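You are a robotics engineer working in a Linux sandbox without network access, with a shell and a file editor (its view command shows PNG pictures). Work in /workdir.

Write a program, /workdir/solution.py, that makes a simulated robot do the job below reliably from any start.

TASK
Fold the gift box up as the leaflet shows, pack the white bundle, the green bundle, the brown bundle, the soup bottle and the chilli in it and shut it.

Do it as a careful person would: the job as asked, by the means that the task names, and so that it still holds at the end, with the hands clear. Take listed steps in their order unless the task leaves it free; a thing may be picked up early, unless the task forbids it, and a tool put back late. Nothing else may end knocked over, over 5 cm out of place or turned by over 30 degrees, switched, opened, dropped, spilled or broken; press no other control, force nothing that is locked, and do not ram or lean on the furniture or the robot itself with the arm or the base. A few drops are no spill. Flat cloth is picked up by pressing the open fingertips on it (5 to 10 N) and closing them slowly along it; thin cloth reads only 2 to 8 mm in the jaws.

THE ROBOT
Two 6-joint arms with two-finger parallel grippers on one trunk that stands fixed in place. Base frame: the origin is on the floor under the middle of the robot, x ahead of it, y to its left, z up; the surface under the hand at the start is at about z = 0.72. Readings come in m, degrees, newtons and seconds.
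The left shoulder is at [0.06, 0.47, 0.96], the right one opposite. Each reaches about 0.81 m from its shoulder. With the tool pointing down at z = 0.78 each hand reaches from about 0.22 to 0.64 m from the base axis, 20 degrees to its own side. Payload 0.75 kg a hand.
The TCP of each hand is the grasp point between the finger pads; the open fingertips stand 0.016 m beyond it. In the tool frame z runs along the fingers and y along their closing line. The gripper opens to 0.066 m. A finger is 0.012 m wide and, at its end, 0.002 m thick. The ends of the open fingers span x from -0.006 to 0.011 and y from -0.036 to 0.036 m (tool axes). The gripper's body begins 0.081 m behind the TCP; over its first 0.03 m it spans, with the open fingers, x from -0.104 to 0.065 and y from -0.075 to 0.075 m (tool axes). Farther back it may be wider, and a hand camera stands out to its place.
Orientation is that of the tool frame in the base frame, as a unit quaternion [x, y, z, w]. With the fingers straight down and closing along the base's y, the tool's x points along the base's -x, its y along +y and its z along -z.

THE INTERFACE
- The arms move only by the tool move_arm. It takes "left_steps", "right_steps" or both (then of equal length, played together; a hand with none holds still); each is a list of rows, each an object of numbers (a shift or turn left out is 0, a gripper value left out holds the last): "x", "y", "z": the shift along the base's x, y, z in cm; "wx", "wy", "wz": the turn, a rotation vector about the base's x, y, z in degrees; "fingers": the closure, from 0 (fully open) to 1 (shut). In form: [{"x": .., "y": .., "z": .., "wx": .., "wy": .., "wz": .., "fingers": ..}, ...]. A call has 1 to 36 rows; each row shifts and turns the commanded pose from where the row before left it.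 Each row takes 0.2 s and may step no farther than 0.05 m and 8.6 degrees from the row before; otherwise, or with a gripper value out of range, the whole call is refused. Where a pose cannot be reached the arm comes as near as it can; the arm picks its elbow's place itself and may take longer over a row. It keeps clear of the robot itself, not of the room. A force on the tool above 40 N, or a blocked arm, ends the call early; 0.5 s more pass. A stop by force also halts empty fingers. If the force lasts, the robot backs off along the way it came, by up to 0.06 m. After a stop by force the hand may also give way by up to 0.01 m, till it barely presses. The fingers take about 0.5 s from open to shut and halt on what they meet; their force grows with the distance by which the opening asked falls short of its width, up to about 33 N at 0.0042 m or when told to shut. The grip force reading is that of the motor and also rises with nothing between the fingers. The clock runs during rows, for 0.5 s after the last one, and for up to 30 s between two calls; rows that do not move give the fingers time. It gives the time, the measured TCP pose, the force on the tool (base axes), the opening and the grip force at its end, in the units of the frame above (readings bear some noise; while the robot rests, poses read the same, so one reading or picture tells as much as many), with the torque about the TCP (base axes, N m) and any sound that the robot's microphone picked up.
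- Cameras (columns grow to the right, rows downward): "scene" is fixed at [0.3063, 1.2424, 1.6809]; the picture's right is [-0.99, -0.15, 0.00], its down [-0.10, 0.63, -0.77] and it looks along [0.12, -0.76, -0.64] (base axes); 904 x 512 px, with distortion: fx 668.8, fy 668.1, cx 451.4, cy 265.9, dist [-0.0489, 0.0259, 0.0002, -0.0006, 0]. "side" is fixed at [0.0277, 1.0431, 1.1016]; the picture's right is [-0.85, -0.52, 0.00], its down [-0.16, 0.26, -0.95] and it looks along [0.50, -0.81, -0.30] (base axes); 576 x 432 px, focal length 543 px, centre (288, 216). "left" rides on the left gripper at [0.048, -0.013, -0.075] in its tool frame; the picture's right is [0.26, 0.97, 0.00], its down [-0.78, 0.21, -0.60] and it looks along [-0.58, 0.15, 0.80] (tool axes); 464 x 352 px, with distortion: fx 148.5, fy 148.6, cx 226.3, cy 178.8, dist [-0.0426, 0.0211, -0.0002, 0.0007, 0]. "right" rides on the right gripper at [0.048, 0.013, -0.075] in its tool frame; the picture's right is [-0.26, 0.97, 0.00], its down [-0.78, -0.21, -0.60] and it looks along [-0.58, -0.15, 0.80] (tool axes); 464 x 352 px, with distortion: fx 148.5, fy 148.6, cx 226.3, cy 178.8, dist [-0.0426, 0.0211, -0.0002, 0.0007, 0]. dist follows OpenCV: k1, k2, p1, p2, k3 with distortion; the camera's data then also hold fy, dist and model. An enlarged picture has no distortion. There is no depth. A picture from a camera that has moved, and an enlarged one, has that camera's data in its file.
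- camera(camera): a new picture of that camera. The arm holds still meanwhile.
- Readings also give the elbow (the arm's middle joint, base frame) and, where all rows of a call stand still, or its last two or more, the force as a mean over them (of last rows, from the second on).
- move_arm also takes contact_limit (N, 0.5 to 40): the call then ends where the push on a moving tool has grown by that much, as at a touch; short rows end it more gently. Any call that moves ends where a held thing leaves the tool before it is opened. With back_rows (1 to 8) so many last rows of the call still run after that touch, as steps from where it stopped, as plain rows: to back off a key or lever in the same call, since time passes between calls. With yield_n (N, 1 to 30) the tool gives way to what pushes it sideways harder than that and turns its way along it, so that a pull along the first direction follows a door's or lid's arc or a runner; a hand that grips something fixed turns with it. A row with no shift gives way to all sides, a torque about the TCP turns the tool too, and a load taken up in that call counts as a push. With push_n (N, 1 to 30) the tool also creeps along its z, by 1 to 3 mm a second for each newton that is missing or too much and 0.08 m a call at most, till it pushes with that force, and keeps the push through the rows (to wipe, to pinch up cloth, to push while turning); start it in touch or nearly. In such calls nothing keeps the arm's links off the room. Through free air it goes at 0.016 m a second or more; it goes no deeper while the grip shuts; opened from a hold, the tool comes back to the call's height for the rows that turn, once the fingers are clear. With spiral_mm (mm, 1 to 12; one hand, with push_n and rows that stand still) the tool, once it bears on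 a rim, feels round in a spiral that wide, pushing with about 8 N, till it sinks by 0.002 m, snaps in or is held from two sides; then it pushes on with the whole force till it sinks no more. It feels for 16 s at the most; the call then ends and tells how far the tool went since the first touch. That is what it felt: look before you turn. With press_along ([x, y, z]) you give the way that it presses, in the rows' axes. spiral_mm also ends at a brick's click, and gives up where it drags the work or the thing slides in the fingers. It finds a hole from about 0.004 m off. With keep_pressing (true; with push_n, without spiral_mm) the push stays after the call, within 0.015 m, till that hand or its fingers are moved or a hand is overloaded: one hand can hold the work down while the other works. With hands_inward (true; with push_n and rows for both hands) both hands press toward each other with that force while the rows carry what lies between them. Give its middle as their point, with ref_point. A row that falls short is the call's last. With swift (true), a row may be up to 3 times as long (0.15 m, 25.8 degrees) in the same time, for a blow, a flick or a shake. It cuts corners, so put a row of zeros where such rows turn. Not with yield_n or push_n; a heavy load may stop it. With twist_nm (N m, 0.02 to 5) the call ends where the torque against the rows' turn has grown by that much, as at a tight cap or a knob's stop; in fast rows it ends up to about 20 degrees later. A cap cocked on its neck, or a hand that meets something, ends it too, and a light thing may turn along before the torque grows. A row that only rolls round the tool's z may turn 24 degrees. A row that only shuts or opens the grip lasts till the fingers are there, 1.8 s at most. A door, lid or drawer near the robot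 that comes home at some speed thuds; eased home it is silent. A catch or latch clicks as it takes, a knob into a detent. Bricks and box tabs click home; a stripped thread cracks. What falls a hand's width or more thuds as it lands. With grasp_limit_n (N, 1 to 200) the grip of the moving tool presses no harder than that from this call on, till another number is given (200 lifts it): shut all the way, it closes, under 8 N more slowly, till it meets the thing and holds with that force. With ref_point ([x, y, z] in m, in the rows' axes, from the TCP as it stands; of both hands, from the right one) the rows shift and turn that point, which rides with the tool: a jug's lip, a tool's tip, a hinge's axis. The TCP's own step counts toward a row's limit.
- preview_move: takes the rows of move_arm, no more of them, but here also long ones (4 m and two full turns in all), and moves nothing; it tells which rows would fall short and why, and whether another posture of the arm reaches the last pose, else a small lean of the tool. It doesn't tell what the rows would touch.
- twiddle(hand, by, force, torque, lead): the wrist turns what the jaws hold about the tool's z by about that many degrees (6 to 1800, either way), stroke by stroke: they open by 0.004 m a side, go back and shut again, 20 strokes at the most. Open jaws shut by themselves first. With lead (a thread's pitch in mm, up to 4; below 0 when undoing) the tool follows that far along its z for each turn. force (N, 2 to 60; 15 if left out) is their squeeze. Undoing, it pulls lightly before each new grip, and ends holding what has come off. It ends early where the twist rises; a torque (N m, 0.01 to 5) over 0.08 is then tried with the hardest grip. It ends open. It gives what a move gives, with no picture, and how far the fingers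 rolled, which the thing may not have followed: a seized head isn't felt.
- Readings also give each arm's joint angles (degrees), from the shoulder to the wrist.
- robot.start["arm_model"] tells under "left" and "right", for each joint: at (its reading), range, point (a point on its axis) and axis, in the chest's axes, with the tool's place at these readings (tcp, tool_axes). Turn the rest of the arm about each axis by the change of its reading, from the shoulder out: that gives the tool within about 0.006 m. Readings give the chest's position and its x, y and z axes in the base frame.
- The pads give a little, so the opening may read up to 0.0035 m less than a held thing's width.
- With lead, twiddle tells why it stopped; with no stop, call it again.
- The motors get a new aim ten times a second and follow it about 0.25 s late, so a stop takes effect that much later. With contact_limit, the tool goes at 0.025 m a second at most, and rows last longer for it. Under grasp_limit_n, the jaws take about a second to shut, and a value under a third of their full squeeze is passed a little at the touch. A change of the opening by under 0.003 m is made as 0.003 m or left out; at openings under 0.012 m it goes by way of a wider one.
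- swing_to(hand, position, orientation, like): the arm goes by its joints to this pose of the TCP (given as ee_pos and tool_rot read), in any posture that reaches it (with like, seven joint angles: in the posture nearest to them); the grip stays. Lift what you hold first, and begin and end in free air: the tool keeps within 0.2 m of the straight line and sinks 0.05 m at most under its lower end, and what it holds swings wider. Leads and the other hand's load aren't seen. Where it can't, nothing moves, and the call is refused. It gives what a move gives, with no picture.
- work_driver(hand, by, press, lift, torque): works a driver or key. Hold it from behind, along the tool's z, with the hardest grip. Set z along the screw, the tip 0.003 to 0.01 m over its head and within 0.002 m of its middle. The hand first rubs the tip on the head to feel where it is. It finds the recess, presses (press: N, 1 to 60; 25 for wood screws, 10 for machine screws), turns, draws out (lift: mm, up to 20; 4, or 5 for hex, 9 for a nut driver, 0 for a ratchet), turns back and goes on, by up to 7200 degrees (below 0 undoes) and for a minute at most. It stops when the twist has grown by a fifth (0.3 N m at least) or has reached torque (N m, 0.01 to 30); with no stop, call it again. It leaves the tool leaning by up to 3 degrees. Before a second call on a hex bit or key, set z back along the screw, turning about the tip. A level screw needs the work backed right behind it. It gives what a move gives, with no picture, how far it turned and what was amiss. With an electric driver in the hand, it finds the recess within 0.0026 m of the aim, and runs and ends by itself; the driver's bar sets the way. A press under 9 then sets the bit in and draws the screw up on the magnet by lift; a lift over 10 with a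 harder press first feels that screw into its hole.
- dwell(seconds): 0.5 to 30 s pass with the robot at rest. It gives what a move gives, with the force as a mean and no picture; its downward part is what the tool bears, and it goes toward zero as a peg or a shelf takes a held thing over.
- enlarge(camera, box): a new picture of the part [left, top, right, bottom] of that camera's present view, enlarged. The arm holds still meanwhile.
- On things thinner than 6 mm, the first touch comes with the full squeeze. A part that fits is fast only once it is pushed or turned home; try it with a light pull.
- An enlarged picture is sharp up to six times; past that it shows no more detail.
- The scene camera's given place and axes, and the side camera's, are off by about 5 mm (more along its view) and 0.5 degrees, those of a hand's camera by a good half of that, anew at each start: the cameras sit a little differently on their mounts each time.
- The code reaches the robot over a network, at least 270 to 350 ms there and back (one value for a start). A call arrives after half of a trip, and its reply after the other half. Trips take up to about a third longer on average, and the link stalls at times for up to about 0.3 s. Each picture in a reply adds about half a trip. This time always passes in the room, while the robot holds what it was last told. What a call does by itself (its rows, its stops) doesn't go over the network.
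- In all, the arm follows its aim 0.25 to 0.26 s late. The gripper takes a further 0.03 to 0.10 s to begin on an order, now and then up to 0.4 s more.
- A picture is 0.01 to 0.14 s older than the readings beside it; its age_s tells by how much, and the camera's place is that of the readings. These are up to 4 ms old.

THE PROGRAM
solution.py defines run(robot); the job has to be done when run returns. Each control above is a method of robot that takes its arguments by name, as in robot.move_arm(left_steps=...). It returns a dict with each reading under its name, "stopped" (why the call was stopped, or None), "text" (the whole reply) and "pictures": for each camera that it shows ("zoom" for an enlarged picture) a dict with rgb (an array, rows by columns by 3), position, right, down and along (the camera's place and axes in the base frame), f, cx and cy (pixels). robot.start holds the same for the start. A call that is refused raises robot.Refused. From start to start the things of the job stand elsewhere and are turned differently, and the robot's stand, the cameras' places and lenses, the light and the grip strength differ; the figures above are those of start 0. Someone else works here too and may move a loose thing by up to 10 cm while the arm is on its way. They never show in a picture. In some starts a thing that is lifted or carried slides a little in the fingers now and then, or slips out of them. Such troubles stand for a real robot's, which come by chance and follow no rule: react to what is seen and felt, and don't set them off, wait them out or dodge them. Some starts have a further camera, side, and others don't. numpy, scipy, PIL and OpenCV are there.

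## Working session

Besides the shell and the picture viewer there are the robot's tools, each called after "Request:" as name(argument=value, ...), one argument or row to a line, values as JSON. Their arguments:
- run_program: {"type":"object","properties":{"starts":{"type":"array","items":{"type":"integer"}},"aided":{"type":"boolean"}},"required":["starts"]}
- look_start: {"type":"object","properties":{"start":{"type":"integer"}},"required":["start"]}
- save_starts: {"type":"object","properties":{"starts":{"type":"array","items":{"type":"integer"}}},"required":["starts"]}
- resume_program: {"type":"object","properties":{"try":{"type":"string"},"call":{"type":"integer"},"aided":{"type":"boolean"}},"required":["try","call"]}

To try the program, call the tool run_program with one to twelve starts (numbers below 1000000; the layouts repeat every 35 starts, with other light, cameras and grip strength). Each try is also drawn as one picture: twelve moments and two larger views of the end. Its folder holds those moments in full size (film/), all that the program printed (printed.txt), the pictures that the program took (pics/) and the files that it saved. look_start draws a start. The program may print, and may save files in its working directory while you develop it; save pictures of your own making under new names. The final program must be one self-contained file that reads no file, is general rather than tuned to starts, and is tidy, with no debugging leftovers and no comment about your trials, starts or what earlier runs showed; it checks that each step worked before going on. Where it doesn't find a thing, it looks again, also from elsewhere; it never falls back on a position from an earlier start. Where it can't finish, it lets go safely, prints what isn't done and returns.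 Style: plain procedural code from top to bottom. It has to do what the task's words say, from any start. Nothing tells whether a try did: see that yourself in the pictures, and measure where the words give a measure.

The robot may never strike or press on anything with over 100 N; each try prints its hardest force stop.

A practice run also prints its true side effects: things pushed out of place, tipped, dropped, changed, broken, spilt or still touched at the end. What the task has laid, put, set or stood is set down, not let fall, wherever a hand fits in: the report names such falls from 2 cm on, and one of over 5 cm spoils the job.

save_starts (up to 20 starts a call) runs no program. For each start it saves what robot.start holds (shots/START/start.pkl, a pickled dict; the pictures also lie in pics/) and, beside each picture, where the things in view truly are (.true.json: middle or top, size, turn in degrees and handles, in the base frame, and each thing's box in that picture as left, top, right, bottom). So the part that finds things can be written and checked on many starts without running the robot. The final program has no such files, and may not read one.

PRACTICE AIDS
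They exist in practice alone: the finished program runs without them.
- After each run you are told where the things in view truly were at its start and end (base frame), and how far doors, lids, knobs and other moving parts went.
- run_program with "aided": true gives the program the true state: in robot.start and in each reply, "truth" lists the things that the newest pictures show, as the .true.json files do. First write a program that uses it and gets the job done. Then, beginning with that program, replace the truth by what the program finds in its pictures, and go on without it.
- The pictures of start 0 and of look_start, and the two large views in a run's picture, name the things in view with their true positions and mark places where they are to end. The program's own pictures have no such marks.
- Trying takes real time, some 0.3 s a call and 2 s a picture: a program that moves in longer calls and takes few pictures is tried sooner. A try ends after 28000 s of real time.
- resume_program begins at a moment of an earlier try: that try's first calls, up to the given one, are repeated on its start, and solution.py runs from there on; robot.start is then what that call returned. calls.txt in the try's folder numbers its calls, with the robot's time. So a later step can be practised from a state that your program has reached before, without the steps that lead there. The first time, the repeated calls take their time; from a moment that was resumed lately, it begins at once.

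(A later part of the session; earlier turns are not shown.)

```bash
cd /workdir/src && sed -n 58,178p e_fold.py; echo ......; sed -n 211,266p e_fold.py; echo ......; sed -n '299,$p' e_fold.py
```

```text
def crease(name, along):
    """A point of a panel's crease on the table, the way out from it and the panel's depth."""
    panel = PANELS[name]
    out = np.cross(UP, panel["axis"])
    hinge = panel["hinge"] + np.abs(panel["axis"]) * along
    return hinge, out, ((panel["outline"] - hinge[:2]) @ out[:2]).max()


def pry(hand, name, along, heading):
    """Lift a flat panel's edge: one finger stands on the crease, the other rocks the edge up.

    First the hand leans outward till the inner finger slips, which shows that the outer one is on the table.
    """
    if state["box"].get(name, 0) > 8:
        return
    hinge, out, depth = crease(name, along)
    inner = -np.sign(pointing(heading)[:, 1] @ out) / 2
    width, point = depth + 11, hinge - 6.5 * out

    def leaning(angle):
        return pointing(heading, *(angle * out[:2]))

    for lean, force in ((3, 12), (2.5, 12), (1.5, 11), (3.5, 12), (0.5, 12), (3, 14), (2, 10), (4.5, 12)):
        R, y = leaning(lean), inner * width
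        hover(hand, point + 100 * UP, R, width, y)
        move(hand, at(point + 25 * UP, R, y=y))
        move(hand, at(point + 10 * UP, R, y=y), step=8)
        work(hand, at(point + 3 * UP, R, y=y), step=2)
        press(hand, 20, y)
        grip(hand, 0, force)
        gripped, pivot = opening(hand), finger(hand, inner * opening(hand))
        while opening(hand) > max(gripped - 1.5, depth - 2) and lean < 8:
            lean += 0.5
            work(hand, at(pivot, leaning(lean), y=inner * gripped, push=-21 * UP))
        y = inner * opening(hand)
        pivot = finger(hand, y)
        if -9 < opening(hand) - depth < 9:
            rocking = *np.arange(lean, -1.2, -0.4), -36
            work(hand, *[at(pivot, leaning(angle), y=y, push=-21 * UP) for angle in rocking], turn=3)
            if opening(hand) > depth - 12:
                R = leaning(-36)
                move(hand, at(pivot, R, width, y, push=-10 * UP), at(pivot + 8 * UP, R, y=y),
                     at(pivot + 80 * UP, leaning(-15), y=y))
                state["box"][name] = 16
                return
        press(hand, 0)
        rise(hand, 100)
        rest("right")
        slide(state["station"])
    raise Trouble(f"the {name} panel can't be lifted off the table")


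def push_over(hand, name, along, R, end, force=0, seconds=0):
    """Hook a finger under a pried panel, push it over to the angle end, press it there and let go."""
    hinge, out, depth = crease(name, along)
    y = OPEN / 2 * np.sign(R[:, 1] @ out)
    start = state["box"][name]

    def ray(angle):
        return out * np.cos(np.radians(angle)) + UP * np.sin(np.radians(angle))

    def behind(angle):
        reach, below = np.interp(angle, [60, 100], [depth, depth - 9]), np.interp(angle, [60, 100], [16, 0])
        point = hinge + reach * ray(angle) + (HALF_CARD - below) * UP - HALF_CARD * ray(angle + 90)
        return np.maximum(point, [-np.inf, -np.inf, 3])

    outside = hinge + out * (depth * ray(start) @ out + 8)
    move(hand, at(outside + 80 * UP, R, OPEN, y))
    move(hand, at(outside + max(5, behind(start)[2]) * UP, R, y=y), step=15)
    work(hand, *[at(behind(angle), R, y=y, push=2.5 * ray(max(angle, 60) + 90))
                 for angle in np.linspace(start, end, 12)], step=6)
    if force:
        work(hand, at(behind(end + 8), R, y=y, push=(2.5 + 0.1 * force) * ray(end + 90) - 0.9 * force * UP))
    if seconds:
        wait(seconds)
    clear = behind(0.5 * end) + 5 * out
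    move(hand, *[at(point, R, y=y) for point in (behind(110), behind(90), clear, clear + 60 * UP)], step=12)


def fold_up(name, along, R, wanted, overfolds):
    """Overfold a pried panel with the left hand until it stays at the wanted angle or beyond."""
    hinge, out, _ = crease(name, along)
    above = hinge - 25 * out + 130 * UP
    hover("left", above, R, OPEN)
    for overfold in overfolds:
        if state["box"][name] < wanted:
            push_over("left", name, along, R, *overfold)
            state["box"][name] = wanted + 5
            state["box"].update({ear: -40 for ear, panel in PANELS.items() if panel["parent"] == name})
            hover("left", above, R, OPEN)
    require(state["box"][name] > wanted - 4, f"the {name} does not stay up")


def twist_ear(hand, name, heading):
    """Take an ear of a standing side by its faces and turn it in, well past the right angle."""
    hinge = PANELS[name]["hinge"]
    s, t = np.sign(hinge[:2])

    def on_ear(angle, height=36):
        turn = rz(s * t * angle)
        return hinge + turn @ [0, t * 36, height], turn @ pointing(heading)

    for _ in range(3):
        if state["box"][name] > 60:
            return
        hover(hand, *on_ear(-12, 110), OPEN)
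        move(hand, at(*on_ear(-12, 80)), at(*on_ear(-12)), step=15)
        grip(hand, 0, 25)
        held = 0.7 < opening(hand) < 8
        if held:
            work(hand, *[at(*on_ear(angle)) for angle in np.linspace(-12, 160, 25)], turn=8)
            held = opening(hand) > 0.7
            work(hand, *[at(*on_ear(angle)) for angle in np.linspace(160, 88, 10)], turn=8)
        grip(hand, 30)
        rise(hand, 110)
        if held:
            state["box"][name] = 83
    require(state["box"][name] > 60, f"the {name} can't be turned in")


......


# ---------------------------------------------------------------------------------- the front wall

FRONT_U = 60  # where along the front wall the right hand works
WALL_TOP = 57


def front_ray(angle):
    return rx(-angle) @ [0, -1, 0]


def lift_front_wall():
    """Get the shut fingers under the front wall and push it upright."""
    R, foot = pointing(0, 0, -42), np.array([FRONT_U, -81.5, HALF_CARD])
    hover("right", (FRONT_U, -150, 110), pointing(60, 0, -15), OPEN)
    move("right", at((FRONT_U, -207, 90), R, 0))
    move("right", at((FRONT_U, -207, 60), R), at((FRONT_U, -207, 5), R), step=15)
    move("right", at((FRONT_U, -188, 4), R), step=5)
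    work("right", *[at(foot + np.interp(a, [0, 60], [104, 90]) * front_ray(a), R,
                       push=1.5 * front_ray(max(a, 45) + 90)) for a in np.linspace(5, 88, 16)], step=10)
    state["box"].update(front=50, top=20, inner=20)


def pinch_walls(z, width, force, lifts):
    """Pinch both walls at the height z. Tells whether they came together.

    The tabs scrape over the floor, so the hand lifts a little and rocks till the pinch gets them through.
    """
    R = pointing(0, 6)
    work("right", at((FRONT_U, -84, z), R, width, -width / 2, push=-force * UP), step=2)
    middle = FRONT_U, -79, finger("right")[2]
    work("right", at(middle - UP, R, 10), step=2)
    grip("right", 0)
    for lift, lean in itertools.product(lifts, (0, -8)):
        if opening("right") > 11:
            work("right", at(middle, pointing(0, 6, lean), push=lift * UP))
            wait(3)
    work("right", at(middle, R))
    return 7 < opening("right") < 12


def roll_inner_wall():
    """Open the fingers to push the inner wall over the ears and down, then pinch it to the front wall."""
    def lowered(z):
        share, width = np.interp(z, [20, 55], [0, 1]), np.interp(z, [30, 55], [41, 50])
        return at((FRONT_U, -43, z), pointing(0, 6 - 6 * share, -25 * share), width, width / 2, push=-4 * UP)

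    R, top = pointing(0, 0, -25), np.array([FRONT_U, -81.5, 54.7])
    sweep = [at(top + 35 * front_ray(a), R, 52, 26, a / 60 * front_ray(a + 90)) for a in range(110, 180, 11)]
    work("right", at(top + 35 * front_ray(95), R, 0, push=1.5 * front_ray(190)), *sweep, lowered(52), step=6)
    work("right", lowered(42), lowered(30), step=4)
    closed = pinch_walls(16, 28, 2, (2, 4)) or pinch_walls(3, 31, 4, (2, 4, 0, 3, 5, 0, 6, 0))
    require(closed, "the inner wall did not fold down")


......


def fold_front_wall():
    pry("right", "inner", 0, 0)
    hold("left", (0, 25), pointing(90, 0, 28), 40)
    lift_front_wall()
    roll_inner_wall()
    lock_front_wall()


# ----------------------------------------------------------------------------------------- the lid

def raise_wings_and_flap():
    """The wings must stand square to pass inside the walls; the flap's spring is to hold the lid shut."""
    rest("right")
    slide(LID_STATION)
    pry("left", "far wing", 240, -90)
    pry("left", "near wing", 240, -90)
    pry("left", "flap", 0, 0)
    rest("left")
    hold("right", (-40, 175), pointing(-90, 0, -30), 0)
    for name in ("near wing", "far wing"):
        fold_up(name, 250, pointing(90, 0, 10), 88, [(168, 5), (168, 12, 5), (168, 18, 15)])
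    fold_up("flap", 60, pointing(0), 49, [(116,), (125,), (135,)])
    rise("right", 130)
    rest("left")


LID_PANELS = ("back", "lid", "flap", "far wing", "near wing")
BEHIND_BACK = 84.3  # v of a fingertip that touches the upright back wall


def on_lid(back, lid, along, above=0):
    """A point of the lid, at these angles of the back wall's and the lid's creases."""
    return np.array([0, 81.5, HALF_CARD]) + rx(back) @ ([0, 53.2, 0] + rx(lid) @ [0, along, above])


def on_flap(back, lid, flap, along, above=0):
    return on_lid(back, lid, 153.1) + rx(back + lid + flap) @ [0, along, above]


def raise_lid():
    """Pull the lid up by its flap, keeping it taut so that the bend goes into the back wall's crease."""
    def by_flap(back, along=22, taut=False):
        lean = max(34 - back, -11)
        pull = taut * rx(back) @ [0, np.interp(back, [0, 60], [3, 7]), 1]
        return at(on_flap(back, 0, 90 - back - lean, along) + [-50, 0, 0], pointing(0, 0, lean), push=pull)

    hold("right", (-50, 12), pointing(0, 0, -20), 0, 22)
    start = state["box"].get("back", 0)
    swing("left", dict(by_flap(start, 110), width=42))
    move("left", by_flap(start, 80), by_flap(start))
    grip("left", 0, 25)
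    for back in np.linspace(start, 74, 4)[1:]:
        work("left", *[by_flap(angle, taut=True) for angle in np.linspace(start, back, 6)], step=15)
        require(0.7 < opening("left") < 8, "the lid's flap is not in the fingers")
        state["loose"], state["box"]["back"], start = LID_PANELS, 0.55 * (back - 20), back
    wait(15)
    work("left", *map(by_flap, np.linspace(74, 32, 8)), step=15)
    grip("left", 55)
    move("left", by_flap(32, 100))
    rest("left")
    rise("right", 130)


def astride(lid, push, v=BEHIND_BACK, z=45):
    """The left hand with one fingertip behind the back wall, at v and z, and the other on the lid."""
    R = pointing(0, 0, 92.7 - 0.9 * lid)
    return at([0, v, z] - OPEN * R[:, 1], R, OPEN, -OPEN / 2, push)


def felt_lid():
    """The lid's angle, from the left finger that bears on it."""
    upper, lower = finger("left", -OPEN / 2), finger("left", OPEN / 2)
    return 89.5 - np.degrees(np.arctan2(upper[2] - WALL_TOP, lower[1] - 2 - upper[1]))


def lower_lid(lid, down, ahead):
    """Rock the left hand till the lid has this angle, pressing harder while it lags. Gives that force."""
    work("left", astride(lid, (0, -ahead, -down)), turn=3)
    while felt_lid() < lid - 2.5 and down < 13:
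        down += 2
        work("left", astride(lid, (0, -ahead, -down)))
    return down


def push_lid_over():
    """Hold the box by its front wall, get under the lid and push it up and half over the box."""
    R, low = pointing(0, 0, -36), pointing(0, 0, 68)
    hold_wall_top("right", 0, -81, R, 18)
    if length(box_frame()[1][:2] - LID_STATION[:2]) > 30:
        drag("right", [(*LID_STATION[:2], state["box"]["yaw"])], 4)
        hold_wall_top("right", 0, -81, R, 18)
    swing("left", at((0, 380, 130), pointing(0, 0, 30), 0))
    move("left", at((0, 350, 50), low), at((0, 250, 50), low))
    work("left", at((0, 229, 86), low), at((0, 179, 141), low, OPEN, -OPEN / 2),
         astride(27, (0, -1, 0), 165, 42), astride(27, (0, -2, 0), 110, 42), astride(27, (0, -3, -1), z=38),
         step=12)
    require(finger("left", OPEN / 2)[1] < BEHIND_BACK + 12, "the back wall did not come up")
    lower_lid(54, 2, 2)
    require(felt_lid() > 49, "the lid's wings did not go in")
    lower_lid(54, 2, 0)
    press("right", 0)
    move("right", at((0, -85, 66), R), at((0, -160, 90), R))


def tuck_flap():
    """Lower the lid step by step, while the right hand bends the flap in past the front wall."""
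    R, force = pointing(0, 0, -35), 2

    def bending(lid, flap, force):
        point = on_flap(89, lid, flap, np.interp(lid, [70, 80], [28, 19]), -3)
        point[1] += np.clip(finger("left", OPEN / 2)[1] - BEHIND_BACK, -3, 6)
        return at(point, R, push=(0, force, 0))

    def bend(*aims):
        work("right", *aims, step=5)
        return np.clip(force + 0.4 * (in_box_frame(aims[-1]["p"]) - finger("right"))[1], 1, 7)

    lower_lid(62, 2, 0)
    move("right", at((0, -160, 170), R), bending(55, 0, 0))
    force = bend(*[bending(62, flap, force * (flap > 70)) for flap in np.linspace(0, 110, 12)])
    for flap in (110, 119, 128):
        down = lower_lid(62, 2, force / 2)
        for lid in range(62, 81, 3):
            force = bend(bending(min(lid, felt_lid() + 5), flap, force))
            down = lower_lid(lid, down, force / 2)
            if felt_lid() < lid - 3.5:
                break
        else:
            work("right", at((0, -88, 68), R), step=4)
            move("right", at((0, -150, 120), R))
            return
    raise Trouble("the lid's flap does not pass the front wall")


def lid_is_down():
    """Whether, seen from the front, the lid's red print begins right behind the front wall."""
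    swing("right", at((0, -170, 170), pointing(90, 0, 10), OPEN))
    view = take_view("right")
    axes, origin = box_frame()
    band = origin + table_grid((-70, -58), (70, -52), 2, WALL_TOP) @ axes.T
    return sample(tones(view)["red"], project(view, band)).mean() > 0.3


def shut_lid():
    push_lid_over()
    tuck_flap()
    lower_lid(93, 4, 0)
    require(felt_lid() > 88, "the lid does not go down")
    rise("left", 120)
    rest("left")
    wait(10)
    require(lid_is_down(), "the lid does not stay down")
    rest("right")


# ----------------------------------------------------------------------------------------- the job

def let_go():
    """Stop pushing, open the fingers and take the hands away."""
    for hand in HANDS:
        try:
            start_afresh(hand)
            press(hand, 0)
            grip(hand, min(OPEN, opening(hand) + 15))
            rise(hand, 130)
            rest(hand)
        except (Trouble, state["robot"].Refused) as trouble:
            print(f"The {hand} hand could not be taken away: {trouble}.")


def look_around():
    rest("right")
    calibrate(FAR_STANDS)


def pack_things():
    for name in THINGS:
        if name not in state["packed"]:
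            bring(name, pack=True)
            state["packed"].append(name)


# A step that goes wrong is begun again; it leaves out what is done already.
STEPS = [look_around, clear_table, measure_arms, pry_sides, raise_sides_and_back_ears, clear_table,
         turn_front_ears_in, fold_front_wall, raise_wings_and_flap, raise_lid, pack_things, shut_lid]


def begin(robot):
    state.clear()
    state.update(robot=robot, reply=robot.start, clicks=0, rounds=[], searches=0, standoff=0, things={},
                 packed=[], fixed=(), loose=(), box=dict(zip(POSE, SIDES_STATION)))
    for hand in HANDS:
        state[hand] = dict(errors=np.zeros(16), width=opening(hand))
        start_afresh(hand)


def attempt(step):
    """Tells whether the step worked."""
    try:
        step()
    except (Trouble, state["robot"].Refused) as trouble:
        print(f"Trouble: {trouble}.")
        let_go()
        return False
    return True


def run(robot):
    begin(robot)
    for number, step in enumerate(STEPS):
        if not any(attempt(step) for _ in range(3)):
            print("Not done: " + ", ".join(left.__name__.replace("_", " ") for left in STEPS[number:]))
            return
    print("The box is folded, packed and shut.")
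```

Request:
run_program(
  starts=[32,33,34,422,565,707,849,1275,2391,3518,4703,5880],
)

```text
start 32: the program ran to its end; ended at 2127 s after 880 calls; force stops 0; side effects: none; picture: runs/087_start32/film.png
truly, at the start (base frame, m): gift box middle [0.377, 0.375, 0.721], turned -21.0 degrees; white bundle middle [0.436, 0.133, 0.73], turned -178.0 degrees; gift box inside top [0.378, 0.377, 0.723], turned -21.0 degrees; green bundle middle [0.409, 0.061, 0.73], turned -2.0 degrees; brown bundle middle [0.497, -0.035, 0.73], turned 157.0 degrees; soup bottle middle [0.336, -0.116, 0.732], turned 38.0 degrees; chilli middle [0.544, 0.204, 0.733], turned -15.0 degrees; gift box right side middle [0.497, 0.33, 0.721], turned to 0.0 degrees (shut 90.0, open 0.0); gift box front wall middle [0.339, 0.274, 0.721], turned to -0.0 degrees (shut 90.0, open 0.0); gift box back wall middle [0.415, 0.476, 0.721], turned to -0.0 degrees (shut 90.0, open 0.0); gift box wall top middle [0.328, 0.246, 0.721], turned to -0.0 degrees (shut 90.0, open 0.0); gift box right front ear middle [0.459, 0.229, 0.721], turned to -0.0 degrees (shut 90.0, open 0.0); gift box left side middle [0.257, 0.42, 0.721], turned to 0.0 degrees (shut 90.0, open 0.0); gift box right back ear middle [0.535, 0.431, 0.721], turned to 0.0 degrees (shut 90.0, open 0.0); gift box inner wall middle [0.318, 0.218, 0.721], turned to -0.0 degrees (shut 90.0, open 0.0); gift box left front ear middle [0.219, 0.319, 0.721], turned to -0.0 degrees (shut 90.0, open 0.0)
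truly, at the end (base frame, m): gift box middle [0.408, -0.057, 0.721], turned -1.0 degrees; white bundle middle [0.407, -0.108, 0.734], turned -1.0 degrees; gift box inside top [0.408, -0.056, 0.723], turned -1.0 degrees; green bundle middle [0.408, -0.075, 0.733], turned 0.0 degrees; brown bundle middle [0.408, -0.044, 0.733], turned 178.0 degrees; soup bottle middle [0.439, -0.007, 0.735], turned 179.0 degrees; chilli middle [0.356, -0.003, 0.736], turned 75.0 degrees; gift box wall top middle [0.407, -0.136, 0.775], turned to 85.6 degrees (shut 90.0, open 0.0); gift box front wall middle [0.407, -0.139, 0.748], turned to 89.5 degrees (shut 90.0, open 0.0); gift box left front ear middle [0.334, -0.134, 0.748], turned to 89.6 degrees (shut 90.0, open 0.0); gift box lid flap middle [0.407, -0.127, 0.754], turned to 87.9 degrees (shut 90.0, open 0.0); gift box inner wall middle [0.407, -0.132, 0.749], turned to 93.6 degrees (shut 90.0, open 0.0); gift box right front ear middle [0.479, -0.137, 0.748], turned to 89.6 degrees (shut 90.0, open 0.0); gift box lid middle [0.409, -0.05, 0.775], turned to 91.7 degrees (shut 90.0, open 0.0); gift box left lid wing middle [0.312, -0.052, 0.755], turned to 92.6 degrees (shut 90.0, open 0.0); gift box left side middle [0.307, -0.055, 0.748], turned to 89.5 degrees (shut 90.0, open 0.0)
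truly, parts that move: gift box right side turns from 90 (shut) to 0 (open) degrees: 0 at the start, 0 to 160.6 on the way, 89.5 at the end; gift box front wall turns from 90 (shut) to 0 (open) degrees: -0 at the start, -0.1 to 90.5 on the way, 89.5 at the end; gift box back wall turns from 90 (shut) to 0 (open) degrees: -0 at the start, -0.5 to 90.5 on the way, 87.6 at the end; gift box wall top turns from 90 (shut) to 0 (open) degrees: -0 at the start, -0.2 to 97.4 on the way, 85.6 at the end; gift box right front ear turns from 90 (shut) to 0 (open) degrees: -0 at the start, -77.4 to 154.1 on the way, 89.6 at the end; gift box left side turns from 90 (shut) to 0 (open) degrees: 0 at the start, 0 to 157.8 on the way, 89.5 at the end; gift box right back ear turns from 90 (shut) to 0 (open) degrees: 0 at the start, -77.3 to 154.9 on the way, 89.5 at the end; gift box inner wall turns from 90 (shut) to 0 (open) degrees: -0 at the start, -0 to 109.3 on the way, 93.6 at the end
The box is folded, packed and shut.

start 33: the program ran to its end; ended at 1871 s after 810 calls; force stops 0; side effects: none; picture: runs/087_start33/film.png
truly, at the start (base frame, m): gift box middle [0.407, 0.254, 0.721], turned 37.0 degrees; white bundle middle [0.33, -0.083, 0.73], turned 18.0 degrees; gift box inside top [0.406, 0.255, 0.723], turned 37.0 degrees; green bundle middle [0.305, -0.251, 0.73], turned 93.0 degrees; brown bundle middle [0.427, -0.288, 0.73], turned -91.0 degrees; soup bottle middle [0.491, -0.198, 0.732], turned 103.0 degrees; chilli middle [0.561, -0.1, 0.733], turned -44.0 degrees; gift box left side middle [0.304, 0.177, 0.721], turned to 0.0 degrees (shut 90.0, open 0.0); gift box left front ear middle [0.368, 0.091, 0.721], turned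 to -0.0 degrees (shut 90.0, open 0.0); gift box front wall middle [0.471, 0.167, 0.721], turned to -0.0 degrees (shut 90.0, open 0.0); gift box wall top middle [0.489, 0.143, 0.721], turned to -0.0 degrees (shut 90.0, open 0.0); gift box inner wall middle [0.507, 0.119, 0.721], turned to -0.0 degrees (shut 90.0, open 0.0); gift box left back ear middle [0.24, 0.264, 0.721], turned to 0.0 degrees (shut 90.0, open 0.0); gift box back wall middle [0.342, 0.341, 0.721], turned to -0.0 degrees (shut 90.0, open 0.0); gift box right side middle [0.509, 0.33, 0.721], turned to 0.0 degrees (shut 90.0, open 0.0); gift box right front ear middle [0.574, 0.244, 0.721], turned to -0.0 degrees (shut 90.0, open 0.0)
truly, at the end (base frame, m): gift box middle [0.396, -0.062, 0.721], turned 0.0 degrees; white bundle middle [0.397, -0.109, 0.733], turned 180.0 degrees; gift box inside top [0.396, -0.06, 0.723], turned 0.0 degrees; green bundle middle [0.395, -0.081, 0.733], turned 179.0 degrees; brown bundle middle [0.393, -0.051, 0.733], turned -2.0 degrees; soup bottle middle [0.425, -0.014, 0.735], turned -179.0 degrees; chilli middle [0.343, -0.01, 0.736], turned -12.0 degrees; gift box wall top middle [0.395, -0.141, 0.775], turned to 79.3 degrees (shut 90.0, open 0.0); gift box front wall middle [0.395, -0.144, 0.748], turned to 89.6 degrees (shut 90.0, open 0.0); gift box inner wall middle [0.395, -0.137, 0.75], turned to 99.8 degrees (shut 90.0, open 0.0); gift box left front ear middle [0.323, -0.14, 0.748], turned to 89.6 degrees (shut 90.0, open 0.0); gift box lid flap middle [0.395, -0.133, 0.747], turned to 88.7 degrees (shut 90.0, open 0.0); gift box right front ear middle [0.468, -0.141, 0.748], turned to 89.6 degrees (shut 90.0, open 0.0); gift box lid middle [0.396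, -0.057, 0.772], turned to 91.6 degrees (shut 90.0, open 0.0); gift box left lid wing middle [0.3, -0.059, 0.752], turned to 92.1 degrees (shut 90.0, open 0.0); gift box left side middle [0.294, -0.061, 0.748], turned to 89.4 degrees (shut 90.0, open 0.0)
truly, parts that move: gift box left side turns from 90 (shut) to 0 (open) degrees: 0 at the start, 0 to 155 on the way, 89.4 at the end; gift box left front ear turns from 90 (shut) to 0 (open) degrees: -0 at the start, -59.5 to 156.6 on the way, 89.6 at the end; gift box front wall turns from 90 (shut) to 0 (open) degrees: -0 at the start, -0.1 to 90.6 on the way, 89.6 at the end; gift box wall top turns from 90 (shut) to 0 (open) degrees: -0 at the start, -0 to 79.5 on the way, 79.3 at the end; gift box inner wall turns from 90 (shut) to 0 (open) degrees: -0 at the start, -0 to 130 on the way, 99.8 at the end; gift box left back ear turns from 90 (shut) to 0 (open) degrees: 0 at the start, -59.4 to 158.6 on the way, 89.8 at the end; gift box back wall turns from 90 (shut) to 0 (open) degrees: -0 at the start, -0.7 to 90.5 on the way, 90.2 at the end; gift box right side turns from 90 (shut) to 0 (open) degrees: 0 at the start, 0 to 160.7 on the way, 89.4 at the end
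The box is folded, packed and shut.

start 34: the program ran to its end; ended at 1848 s after 760 calls; force stops 0; side effects: brown bundle was let fall 4 cm into its place; picture: runs/087_start34/film.png
truly, at the start (base frame, m): gift box middle [0.347, 0.285, 0.721], turned -11.0 degrees; white bundle middle [0.398, 0.051, 0.73], turned 15.0 degrees; gift box inside top [0.347, 0.286, 0.723], turned -11.0 degrees; green bundle middle [0.356, -0.032, 0.73], turned 0.0 degrees; brown bundle middle [0.349, -0.189, 0.73], turned 96.0 degrees; soup bottle middle [0.634, 0.097, 0.732], turned -82.0 degrees; chilli middle [0.55, -0.011, 0.733], turned 46.0 degrees; gift box front wall middle [0.327, 0.178, 0.721], turned to -0.0 degrees (shut 90.0, open 0.0); gift box wall top middle [0.322, 0.149, 0.721], turned to -0.0 degrees (shut 90.0, open 0.0); gift box inner wall middle [0.316, 0.12, 0.721], turned to -0.0 degrees (shut 90.0, open 0.0); gift box right front ear middle [0.453, 0.155, 0.721], turned to -0.0 degrees (shut 90.0, open 0.0); gift box right side middle [0.473, 0.261, 0.721], turned to 0.0 degrees (shut 90.0, open 0.0); gift box left front ear middle [0.201, 0.203, 0.721], turned to -0.0 degrees (shut 90.0, open 0.0); gift box left side middle [0.221, 0.308, 0.721], turned to 0.0 degrees (shut 90.0, open 0.0); gift box back wall middle [0.367, 0.391, 0.721], turned to -0.0 degrees (shut 90.0, open 0.0); gift box right back ear middle [0.493, 0.367, 0.721], turned to 0.0 degrees (shut 90.0, open 0.0)
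truly, at the end (base frame, m): gift box middle [0.405, -0.059, 0.721], turned 1.0 degrees; white bundle middle [0.406, -0.104, 0.733], turned -178.0 degrees; gift box inside top [0.405, -0.058, 0.723], turned 1.0 degrees; green bundle middle [0.405, -0.073, 0.733], turned -179.0 degrees; brown bundle middle [0.405, -0.046, 0.733], turned -178.0 degrees; soup bottle middle [0.431, -0.008, 0.735], turned -178.0 degrees; chilli middle [0.35, -0.009, 0.736], turned 16.0 degrees; gift box wall top middle [0.406, -0.138, 0.775], turned to 87.5 degrees (shut 90.0, open 0.0); gift box left front ear middle [0.334, -0.139, 0.748], turned to 89.6 degrees (shut 90.0, open 0.0); gift box front wall middle [0.407, -0.141, 0.748], turned to 89.5 degrees (shut 90.0, open 0.0); gift box lid flap middle [0.406, -0.13, 0.755], turned to 88.2 degrees (shut 90.0, open 0.0); gift box inner wall middle [0.406, -0.134, 0.749], turned to 91.7 degrees (shut 90.0, open 0.0); gift box right front ear middle [0.479, -0.136, 0.748], turned to 89.6 degrees (shut 90.0, open 0.0); gift box lid middle [0.404, -0.052, 0.776], turned to 91.4 degrees (shut 90.0, open 0.0); gift box left lid wing middle [0.309, -0.058, 0.756], turned to 92.9 degrees (shut 90.0, open 0.0); gift box left side middle [0.303, -0.062, 0.748], turned to 89.5 degrees (shut 90.0, open 0.0)
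truly, parts that move: gift box front wall turns from 90 (shut) to 0 (open) degrees: -0 at the start, -0.1 to 90.5 on the way, 89.5 at the end; gift box wall top turns from 90 (shut) to 0 (open) degrees: -0 at the start, -0.1 to 97.9 on the way, 87.5 at the end; gift box inner wall turns from 90 (shut) to 0 (open) degrees: -0 at the start, -0 to 110.5 on the way, 91.7 at the end; gift box right front ear turns from 90 (shut) to 0 (open) degrees: -0 at the start, -77.5 to 155.1 on the way, 89.6 at the end; gift box right side turns from 90 (shut) to 0 (open) degrees: 0 at the start, 0 to 160.6 on the way, 89.4 at the end; gift box left front ear turns from 90 (shut) to 0 (open) degrees: -0 at the start, -58.2 to 155.7 on the way, 89.6 at the end; gift box left side turns from 90 (shut) to 0 (open) degrees: 0 at the start, 0 to 154.6 on the way, 89.5 at the end; gift box back wall turns from 90 (shut) to 0 (open) degrees: -0 at the start, -0.2 to 90.5 on the way, 87.6 at the end
The box is folded, packed and shut.

start 422: the program ran to its end; ended at 2018 s after 843 calls; force stops 0; side effects: none; picture: runs/087_start422/film.png
truly, at the start (base frame, m): gift box middle [0.309, 0.152, 0.721], turned 11.0 degrees; white bundle middle [0.321, -0.154, 0.73], turned -4.0 degrees; gift box inside top [0.309, 0.154, 0.723], turned 11.0 degrees; green bundle middle [0.528, -0.316, 0.73], turned -142.0 degrees; brown bundle middle [0.289, -0.232, 0.73], turned 11.0 degrees; soup bottle middle [0.495, -0.049, 0.732], turned -139.0 degrees; chilli middle [0.272, -0.36, 0.733], turned -158.0 degrees; gift box wall top middle [0.336, 0.017, 0.721], turned to -0.0 degrees (shut 90.0, open 0.0); gift box front wall middle [0.33, 0.046, 0.721], turned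 to -0.0 degrees (shut 90.0, open 0.0); gift box inner wall middle [0.341, -0.012, 0.721], turned to -0.0 degrees (shut 90.0, open 0.0); gift box right front ear middle [0.455, 0.072, 0.721], turned to -0.0 degrees (shut 90.0, open 0.0); gift box left front ear middle [0.204, 0.022, 0.721], turned to -0.0 degrees (shut 90.0, open 0.0); gift box right side middle [0.435, 0.177, 0.721], turned to 0.0 degrees (shut 90.0, open 0.0); gift box left side middle [0.183, 0.128, 0.721], turned to 0.0 degrees (shut 90.0, open 0.0); gift box back wall middle [0.288, 0.259, 0.721], turned to -0.0 degrees (shut 90.0, open 0.0); gift box right back ear middle [0.414, 0.283, 0.721], turned to 0.0 degrees (shut 90.0, open 0.0)
truly, at the end (base frame, m): gift box middle [0.398, -0.069, 0.721], turned -1.0 degrees; white bundle middle [0.397, -0.118, 0.734], turned -2.0 degrees; gift box inside top [0.398, -0.067, 0.723], turned -1.0 degrees; green bundle middle [0.396, -0.093, 0.734], turned -2.0 degrees; brown bundle middle [0.395, -0.058, 0.733], turned 178.0 degrees; soup bottle middle [0.427, -0.023, 0.735], turned -2.0 degrees; chilli middle [0.347, -0.016, 0.736], turned -99.0 degrees; gift box wall top middle [0.396, -0.148, 0.775], turned to 83.1 degrees (shut 90.0, open 0.0); gift box front wall middle [0.396, -0.151, 0.748], turned to 89.5 degrees (shut 90.0, open 0.0); gift box left front ear middle [0.324, -0.146, 0.748], turned to 89.6 degrees (shut 90.0, open 0.0); gift box inner wall middle [0.396, -0.144, 0.749], turned to 96.1 degrees (shut 90.0, open 0.0); gift box lid flap middle [0.396, -0.14, 0.746], turned to 88.1 degrees (shut 90.0, open 0.0); gift box right front ear middle [0.469, -0.149, 0.748], turned to 89.6 degrees (shut 90.0, open 0.0); gift box lid middle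 [0.398, -0.064, 0.771], turned to 92.2 degrees (shut 90.0, open 0.0); gift box left side middle [0.296, -0.067, 0.748], turned to 89.5 degrees (shut 90.0, open 0.0); gift box right lid wing middle [0.493, -0.069, 0.751], turned to 93.7 degrees (shut 90.0, open 0.0)
truly, parts that move: gift box wall top turns from 90 (shut) to 0 (open) degrees: -0 at the start, -0.2 to 97.8 on the way, 83.1 at the end; gift box front wall turns from 90 (shut) to 0 (open) degrees: -0 at the start, -0.1 to 90.5 on the way, 89.5 at the end; gift box inner wall turns from 90 (shut) to 0 (open) degrees: -0 at the start, -0 to 110.1 on the way, 96.1 at the end; gift box right front ear turns from 90 (shut) to 0 (open) degrees: -0 at the start, -76.8 to 156.5 on the way, 89.6 at the end; gift box left front ear turns from 90 (shut) to 0 (open) degrees: -0 at the start, -60.2 to 154.7 on the way, 89.6 at the end; gift box right side turns from 90 (shut) to 0 (open) degrees: 0 at the start, 0 to 160.4 on the way, 89.5 at the end; gift box left side turns from 90 (shut) to 0 (open) degrees: 0 at the start, 0 to 155.2 on the way, 89.5 at the end; gift box back wall turns from 90 (shut) to 0 (open) degrees: -0 at the start, -0.8 to 90.5 on the way, 90.3 at the end
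The box is folded, packed and shut.

start 565: the program ran to its end; ended at 1841 s after 780 calls; force stops 0; side effects: none; picture: runs/087_start565/film.png
truly, at the start (base frame, m): gift box middle [0.366, 0.239, 0.721], turned -19.0 degrees; white bundle middle [0.366, -0.008, 0.73], turned -3.0 degrees; gift box inside top [0.366, 0.24, 0.723], turned -19.0 degrees; green bundle middle [0.356, -0.128, 0.73], turned -17.0 degrees; brown bundle middle [0.46, -0.283, 0.73], turned 4.0 degrees; soup bottle middle [0.307, -0.263, 0.732], turned 98.0 degrees; chilli middle [0.502, -0.169, 0.733], turned -173.0 degrees; gift box wall top middle [0.32, 0.108, 0.721], turned to -0.0 degrees (shut 90.0, open 0.0); gift box front wall middle [0.33, 0.137, 0.721], turned to -0.0 degrees (shut 90.0, open 0.0); gift box inner wall middle [0.31, 0.081, 0.721], turned to -0.0 degrees (shut 90.0, open 0.0); gift box right front ear middle [0.451, 0.095, 0.721], turned to -0.0 degrees (shut 90.0, open 0.0); gift box left front ear middle [0.209, 0.18, 0.721], turned to -0.0 degrees (shut 90.0, open 0.0); gift box right side middle [0.487, 0.197, 0.721], turned to 0.0 degrees (shut 90.0, open 0.0); gift box left side middle [0.245, 0.281, 0.721], turned to 0.0 degrees (shut 90.0, open 0.0); gift box back wall middle [0.401, 0.341, 0.721], turned to -0.0 degrees (shut 90.0, open 0.0); gift box right back ear middle [0.522, 0.298, 0.721], turned to 0.0 degrees (shut 90.0, open 0.0)
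truly, at the end (base frame, m): gift box middle [0.41, -0.064, 0.721], turned 1.0 degrees; white bundle middle [0.408, -0.11, 0.734], turned 1.0 degrees; gift box inside top [0.41, -0.063, 0.723], turned 1.0 degrees; green bundle middle [0.407, -0.084, 0.733], turned 1.0 degrees; brown bundle middle [0.408, -0.059, 0.733], turned -180.0 degrees; soup bottle middle [0.434, -0.018, 0.735], turned -178.0 degrees; chilli middle [0.356, -0.013, 0.736], turned 68.0 degrees; gift box wall top middle [0.412, -0.143, 0.775], turned to 86.6 degrees (shut 90.0, open 0.0); gift box left front ear middle [0.339, -0.144, 0.748], turned to 89.6 degrees (shut 90.0, open 0.0); gift box front wall middle [0.412, -0.146, 0.748], turned to 89.5 degrees (shut 90.0, open 0.0); gift box inner wall middle [0.412, -0.139, 0.749], turned to 92.6 degrees (shut 90.0, open 0.0); gift box lid flap middle [0.411, -0.135, 0.752], turned to 87.2 degrees (shut 90.0, open 0.0); gift box right front ear middle [0.484, -0.141, 0.748], turned to 89.6 degrees (shut 90.0, open 0.0); gift box lid middle [0.41, -0.057, 0.774], turned to 92.6 degrees (shut 90.0, open 0.0); gift box left lid wing middle [0.314, -0.063, 0.754], turned to 92.1 degrees (shut 90.0, open 0.0); gift box left side middle [0.308, -0.067, 0.748], turned to 89.5 degrees (shut 90.0, open 0.0)
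truly, parts that move: gift box wall top turns from 90 (shut) to 0 (open) degrees: -0 at the start, -0.1 to 97.6 on the way, 86.6 at the end; gift box front wall turns from 90 (shut) to 0 (open) degrees: -0 at the start, -0.1 to 90.5 on the way, 89.5 at the end; gift box inner wall turns from 90 (shut) to 0 (open) degrees: -0 at the start, -0 to 109.7 on the way, 92.6 at the end; gift box right front ear turns from 90 (shut) to 0 (open) degrees: -0 at the start, -77.4 to 155.2 on the way, 89.6 at the end; gift box left front ear turns from 90 (shut) to 0 (open) degrees: -0 at the start, -55.2 to 156.8 on the way, 89.6 at the end; gift box right side turns from 90 (shut) to 0 (open) degrees: 0 at the start, 0 to 160.6 on the way, 89.5 at the end; gift box left side turns from 90 (shut) to 0 (open) degrees: 0 at the start, 0 to 153.7 on the way, 89.5 at the end; gift box back wall turns from 90 (shut) to 0 (open) degrees: -0 at the start, -0.8 to 90.5 on the way, 87.6 at the end
The box is folded, packed and shut.

start 707: the program ran to its end; ended at 1929 s after 821 calls; force stops 0; side effects: none; picture: runs/087_start707/film.png
truly, at the start (base frame, m): gift box middle [0.378, 0.171, 0.721], turned -6.0 degrees; white bundle middle [0.377, -0.069, 0.73], turned -6.0 degrees; gift box inside top [0.378, 0.173, 0.723], turned -6.0 degrees; green bundle middle [0.509, -0.294, 0.73], turned 177.0 degrees; brown bundle middle [0.586, -0.085, 0.73], turned -17.0 degrees; soup bottle middle [0.607, -0.234, 0.732], turned 180.0 degrees; chilli middle [0.43, -0.197, 0.733], turned -16.0 degrees; gift box inner wall middle [0.36, 0.005, 0.721], turned to -0.0 degrees (shut 90.0, open 0.0); gift box front wall middle [0.366, 0.064, 0.721], turned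 to -0.0 degrees (shut 90.0, open 0.0); gift box left side middle [0.25, 0.185, 0.721], turned to -0.0 degrees (shut 90.0, open 0.0); gift box left front ear middle [0.239, 0.078, 0.721], turned to -0.0 degrees (shut 90.0, open 0.0); gift box wall top middle [0.363, 0.034, 0.721], turned to -0.0 degrees (shut 90.0, open 0.0); gift box back wall middle [0.389, 0.279, 0.721], turned to -0.0 degrees (shut 90.0, open 0.0); gift box left back ear middle [0.262, 0.292, 0.721], turned to 0.0 degrees (shut 90.0, open 0.0); gift box right side middle [0.505, 0.158, 0.721], turned to 0.0 degrees (shut 90.0, open 0.0); gift box right front ear middle [0.494, 0.051, 0.721], turned to -0.0 degrees (shut 90.0, open 0.0)
truly, at the end (base frame, m): gift box middle [0.404, -0.056, 0.721], turned -1.0 degrees; white bundle middle [0.403, -0.103, 0.733], turned -1.0 degrees; gift box inside top [0.404, -0.055, 0.723], turned -1.0 degrees; green bundle middle [0.403, -0.071, 0.733], turned 179.0 degrees; brown bundle middle [0.405, -0.044, 0.733], turned -2.0 degrees; soup bottle middle [0.433, -0.008, 0.735], turned -1.0 degrees; chilli middle [0.352, -0.004, 0.736], turned -108.0 degrees; gift box wall top middle [0.402, -0.135, 0.775], turned to 86.2 degrees (shut 90.0, open 0.0); gift box front wall middle [0.402, -0.138, 0.748], turned to 89.5 degrees (shut 90.0, open 0.0); gift box left front ear middle [0.33, -0.134, 0.748], turned to 89.6 degrees (shut 90.0, open 0.0); gift box inner wall middle [0.402, -0.131, 0.749], turned to 93.0 degrees (shut 90.0, open 0.0); gift box lid flap middle [0.402, -0.127, 0.746], turned to 86.8 degrees (shut 90.0, open 0.0); gift box right front ear middle [0.475, -0.136, 0.748], turned to 89.6 degrees (shut 90.0, open 0.0); gift box lid middle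 [0.404, -0.051, 0.771], turned to 93.2 degrees (shut 90.0, open 0.0); gift box left side middle [0.302, -0.055, 0.748], turned to 89.6 degrees (shut 90.0, open 0.0); gift box left lid wing middle [0.307, -0.051, 0.751], turned to 91.6 degrees (shut 90.0, open 0.0)
truly, parts that move: gift box inner wall turns from 90 (shut) to 0 (open) degrees: -0 at the start, -0 to 110.1 on the way, 93 at the end; gift box front wall turns from 90 (shut) to 0 (open) degrees: -0 at the start, -0.1 to 90.5 on the way, 89.5 at the end; gift box left side turns from 90 (shut) to 0 (open) degrees: -0 at the start, -0 to 157.8 on the way, 89.6 at the end; gift box left front ear turns from 90 (shut) to 0 (open) degrees: -0 at the start, -68.6 to 155.8 on the way, 89.6 at the end; gift box wall top turns from 90 (shut) to 0 (open) degrees: -0 at the start, -0 to 97.3 on the way, 86.2 at the end; gift box back wall turns from 90 (shut) to 0 (open) degrees: -0 at the start, -0.9 to 90.5 on the way, 89.2 at the end; gift box left back ear turns from 90 (shut) to 0 (open) degrees: 0 at the start, -68.5 to 157.7 on the way, 89.6 at the end; gift box right side turns from 90 (shut) to 0 (open) degrees: 0 at the start, 0 to 160.4 on the way, 89.6 at the end
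The box is folded, packed and shut.

start 849: the program ran to its end; ended at 1812 s after 758 calls; force stops 0; side effects: none; picture: runs/087_start849/film.png
truly, at the start (base frame, m): gift box middle [0.399, 0.111, 0.721], turned 15.0 degrees; white bundle middle [0.467, -0.145, 0.73], turned -7.0 degrees; gift box inside top [0.398, 0.113, 0.723], turned 15.0 degrees; green bundle middle [0.341, -0.219, 0.73], turned -3.0 degrees; brown bundle middle [0.313, -0.306, 0.73], turned 2.0 degrees; soup bottle middle [0.552, -0.236, 0.732], turned 88.0 degrees; chilli middle [0.517, -0.355, 0.733], turned 4.0 degrees; gift box front wall middle [0.427, 0.007, 0.721], turned to -0.0 degrees (shut 90.0, open 0.0); gift box wall top middle [0.435, -0.022, 0.721], turned to -0.0 degrees (shut 90.0, open 0.0); gift box inner wall middle [0.442, -0.05, 0.721], turned to -0.0 degrees (shut 90.0, open 0.0); gift box left front ear middle [0.303, -0.026, 0.721], turned to -0.0 degrees (shut 90.0, open 0.0); gift box right front ear middle [0.55, 0.041, 0.721], turned to -0.0 degrees (shut 90.0, open 0.0); gift box left side middle [0.275, 0.078, 0.721], turned to 0.0 degrees (shut 90.0, open 0.0); gift box right side middle [0.522, 0.145, 0.721], turned to 0.0 degrees (shut 90.0, open 0.0); gift box back wall middle [0.37, 0.216, 0.721], turned to -0.0 degrees (shut 90.0, open 0.0); gift box left back ear middle [0.247, 0.182, 0.721], turned to 0.0 degrees (shut 90.0, open 0.0)
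truly, at the end (base frame, m): gift box middle [0.397, -0.06, 0.721], turned -1.0 degrees; white bundle middle [0.4, -0.106, 0.733], turned 0.0 degrees; gift box inside top [0.397, -0.059, 0.723], turned -1.0 degrees; green bundle middle [0.396, -0.08, 0.733], turned 0.0 degrees; brown bundle middle [0.393, -0.051, 0.733], turned -2.0 degrees; soup bottle middle [0.425, -0.015, 0.735], turned -179.0 degrees; chilli middle [0.346, -0.009, 0.736], turned 94.0 degrees; gift box wall top middle [0.396, -0.139, 0.775], turned to 85.4 degrees (shut 90.0, open 0.0); gift box front wall middle [0.396, -0.142, 0.748], turned to 89.5 degrees (shut 90.0, open 0.0); gift box left front ear middle [0.324, -0.138, 0.748], turned to 89.6 degrees (shut 90.0, open 0.0); gift box inner wall middle [0.396, -0.135, 0.749], turned to 93.8 degrees (shut 90.0, open 0.0); gift box lid flap middle [0.396, -0.131, 0.746], turned to 86.7 degrees (shut 90.0, open 0.0); gift box right front ear middle [0.469, -0.14, 0.748], turned to 89.6 degrees (shut 90.0, open 0.0); gift box lid middle [0.397, -0.055, 0.771], turned to 93.3 degrees (shut 90.0, open 0.0); gift box left side middle [0.296, -0.059, 0.748], turned to 89.6 degrees (shut 90.0, open 0.0); gift box left lid wing middle [0.301, -0.056, 0.751], turned to 92.0 degrees (shut 90.0, open 0.0)
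truly, parts that move: gift box front wall turns from 90 (shut) to 0 (open) degrees: -0 at the start, -0.1 to 90.5 on the way, 89.5 at the end; gift box wall top turns from 90 (shut) to 0 (open) degrees: -0 at the start, -0.1 to 97.5 on the way, 85.4 at the end; gift box inner wall turns from 90 (shut) to 0 (open) degrees: -0 at the start, -0 to 109.1 on the way, 93.8 at the end; gift box left front ear turns from 90 (shut) to 0 (open) degrees: -0 at the start, -67.2 to 157.1 on the way, 89.6 at the end; gift box right front ear turns from 90 (shut) to 0 (open) degrees: -0 at the start, -76 to 155.3 on the way, 89.6 at the end; gift box left side turns from 90 (shut) to 0 (open) degrees: 0 at the start, 0 to 157.4 on the way, 89.6 at the end; gift box right side turns from 90 (shut) to 0 (open) degrees: 0 at the start, 0 to 160.2 on the way, 89.6 at the end; gift box back wall turns from 90 (shut) to 0 (open) degrees: -0 at the start, -1 to 90.5 on the way, 89.2 at the end
The box is folded, packed and shut.

start 1275: the program ran to its end; ended at 1872 s after 778 calls; force stops 0; side effects: none; picture: runs/087_start1275/film.png
truly, at the start (base frame, m): gift box middle [0.42, 0.267, 0.721], turned 4.0 degrees; white bundle middle [0.402, -0.018, 0.73], turned -1.0 degrees; gift box inside top [0.42, 0.269, 0.723], turned 4.0 degrees; green bundle middle [0.333, -0.115, 0.73], turned 10.0 degrees; brown bundle middle [0.437, -0.28, 0.73], turned 95.0 degrees; soup bottle middle [0.552, -0.156, 0.732], turned 3.0 degrees; chilli middle [0.533, 0.023, 0.733], turned 29.0 degrees; gift box front wall middle [0.427, 0.159, 0.721], turned to -0.0 degrees (shut 90.0, open 0.0); gift box wall top middle [0.429, 0.129, 0.721], turned to -0.0 degrees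 (shut 90.0, open 0.0); gift box left front ear middle [0.3, 0.151, 0.721], turned to -0.0 degrees (shut 90.0, open 0.0); gift box inner wall middle [0.431, 0.1, 0.721], turned to -0.0 degrees (shut 90.0, open 0.0); gift box left side middle [0.292, 0.258, 0.721], turned to 0.0 degrees (shut 90.0, open 0.0); gift box right front ear middle [0.555, 0.169, 0.721], turned to -0.0 degrees (shut 90.0, open 0.0); gift box right side middle [0.548, 0.276, 0.721], turned to 0.0 degrees (shut 90.0, open 0.0); gift box back wall middle [0.412, 0.375, 0.721], turned to -0.0 degrees (shut 90.0, open 0.0); gift box left back ear middle [0.285, 0.366, 0.721], turned to 0.0 degrees (shut 90.0, open 0.0)
truly, at the end (base frame, m): gift box middle [0.398, -0.063, 0.721], turned -1.0 degrees; white bundle middle [0.395, -0.109, 0.733], turned -1.0 degrees; gift box inside top [0.398, -0.061, 0.723], turned -1.0 degrees; green bundle middle [0.395, -0.083, 0.733], turned 178.0 degrees; brown bundle middle [0.399, -0.052, 0.733], turned 179.0 degrees; soup bottle middle [0.429, -0.014, 0.735], turned 180.0 degrees; chilli middle [0.346, -0.009, 0.736], turned 147.0 degrees; gift box wall top middle [0.396, -0.142, 0.775], turned to 86.1 degrees (shut 90.0, open 0.0); gift box front wall middle [0.396, -0.145, 0.748], turned to 89.5 degrees (shut 90.0, open 0.0); gift box left front ear middle [0.323, -0.14, 0.748], turned to 89.6 degrees (shut 90.0, open 0.0); gift box inner wall middle [0.396, -0.138, 0.749], turned to 93.2 degrees (shut 90.0, open 0.0); gift box lid flap middle [0.396, -0.133, 0.753], turned to 87.6 degrees (shut 90.0, open 0.0); gift box right front ear middle [0.468, -0.143, 0.748], turned to 89.6 degrees (shut 90.0, open 0.0); gift box lid middle [0.398, -0.056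, 0.775], turned to 92.1 degrees (shut 90.0, open 0.0); gift box left lid wing middle [0.301, -0.057, 0.754], turned to 91.0 degrees (shut 90.0, open 0.0); gift box left side middle [0.296, -0.061, 0.748], turned to 89.5 degrees (shut 90.0, open 0.0)
truly, parts that move: gift box front wall turns from 90 (shut) to 0 (open) degrees: -0 at the start, -0.1 to 90.5 on the way, 89.5 at the end; gift box wall top turns from 90 (shut) to 0 (open) degrees: -0 at the start, -0.2 to 97.5 on the way, 86.1 at the end; gift box left front ear turns from 90 (shut) to 0 (open) degrees: -0 at the start, -74.6 to 155.5 on the way, 89.6 at the end; gift box inner wall turns from 90 (shut) to 0 (open) degrees: -0 at the start, -0 to 110.2 on the way, 93.2 at the end; gift box left side turns from 90 (shut) to 0 (open) degrees: 0 at the start, 0 to 159.7 on the way, 89.5 at the end; gift box right front ear turns from 90 (shut) to 0 (open) degrees: -0 at the start, -77 to 156.7 on the way, 89.6 at the end; gift box right side turns from 90 (shut) to 0 (open) degrees: 0 at the start, 0 to 160.5 on the way, 89.5 at the end; gift box back wall turns from 90 (shut) to 0 (open) degrees: -0 at the start, -0.7 to 90.5 on the way, 87.6 at the end
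The box is folded, packed and shut.

start 2391: the program ran to its end; ended at 1895 s after 775 calls; force stops 0; side effects: none; picture: runs/087_start2391/film.png
truly, at the start (base frame, m): gift box middle [0.418, 0.135, 0.721], turned -30.0 degrees; white bundle middle [0.46, -0.124, 0.73], turned -3.0 degrees; gift box inside top [0.419, 0.136, 0.723], turned -30.0 degrees; green bundle middle [0.512, -0.406, 0.73], turned 12.0 degrees; brown bundle middle [0.364, -0.271, 0.73], turned -141.0 degrees; soup bottle middle [0.599, -0.29, 0.732], turned -38.0 degrees; chilli middle [0.547, -0.189, 0.733], turned -116.0 degrees; gift box front wall middle [0.364, 0.041, 0.721], turned to -0.0 degrees (shut 90.0, open 0.0); gift box wall top middle [0.349, 0.015, 0.721], turned to -0.0 degrees (shut 90.0, open 0.0); gift box left front ear middle [0.253, 0.104, 0.721], turned to -0.0 degrees (shut 90.0, open 0.0); gift box inner wall middle [0.335, -0.011, 0.721], turned to -0.0 degrees (shut 90.0, open 0.0); gift box left side middle [0.306, 0.198, 0.721], turned to 0.0 degrees (shut 90.0, open 0.0); gift box right front ear middle [0.476, -0.022, 0.721], turned to -0.0 degrees (shut 90.0, open 0.0); gift box back wall middle [0.471, 0.229, 0.721], turned to -0.0 degrees (shut 90.0, open 0.0); gift box right side middle [0.529, 0.071, 0.721], turned to 0.0 degrees (shut 90.0, open 0.0); gift box left back ear middle [0.36, 0.291, 0.721], turned to 0.0 degrees (shut 90.0, open 0.0)
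truly, at the end (base frame, m): gift box middle [0.396, -0.065, 0.721], turned -2.0 degrees; white bundle middle [0.393, -0.117, 0.734], turned -2.0 degrees; gift box inside top [0.396, -0.063, 0.723], turned -2.0 degrees; green bundle middle [0.392, -0.08, 0.733], turned -2.0 degrees; brown bundle middle [0.394, -0.053, 0.733], turned -3.0 degrees; soup bottle middle [0.425, -0.017, 0.735], turned -1.0 degrees; chilli middle [0.343, -0.012, 0.736], turned -58.0 degrees; gift box wall top middle [0.393, -0.143, 0.774], turned to 90.5 degrees (shut 90.0, open 0.0); gift box front wall middle [0.393, -0.147, 0.748], turned to 89.5 degrees (shut 90.0, open 0.0); gift box inner wall middle [0.393, -0.14, 0.748], turned to 88.7 degrees (shut 90.0, open 0.0); gift box lid flap middle [0.393, -0.135, 0.752], turned to 87.4 degrees (shut 90.0, open 0.0); gift box left front ear middle [0.321, -0.141, 0.748], turned to 89.6 degrees (shut 90.0, open 0.0); gift box right front ear middle [0.465, -0.146, 0.748], turned to 89.6 degrees (shut 90.0, open 0.0); gift box lid middle [0.396, -0.058, 0.775], turned to 92.3 degrees (shut 90.0, open 0.0); gift box left lid wing middle [0.3, -0.058, 0.754], turned to 92.5 degrees (shut 90.0, open 0.0); gift box left side middle [0.294, -0.062, 0.748], turned to 89.6 degrees (shut 90.0, open 0.0)
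truly, parts that move: gift box front wall turns from 90 (shut) to 0 (open) degrees: -0 at the start, -0.1 to 90.5 on the way, 89.5 at the end; gift box wall top turns from 90 (shut) to 0 (open) degrees: -0 at the start, -0.1 to 97.8 on the way, 90.5 at the end; gift box left front ear turns from 90 (shut) to 0 (open) degrees: -0 at the start, -69.6 to 156.3 on the way, 89.6 at the end; gift box inner wall turns from 90 (shut) to 0 (open) degrees: -0 at the start, -0 to 109.4 on the way, 88.7 at the end; gift box left side turns from 90 (shut) to 0 (open) degrees: 0 at the start, 0 to 158.1 on the way, 89.6 at the end; gift box right front ear turns from 90 (shut) to 0 (open) degrees: -0 at the start, -77.5 to 153.8 on the way, 89.6 at the end; gift box back wall turns from 90 (shut) to 0 (open) degrees: -0 at the start, -0.3 to 90.5 on the way, 87.6 at the end; gift box right side turns from 90 (shut) to 0 (open) degrees: 0 at the start, 0 to 160.6 on the way, 89.6 at the end
The box is folded, packed and shut.

start 3518: the program ran to its end; ended at 1814 s after 781 calls; force stops 0; side effects: none; picture: runs/087_start3518/film.png
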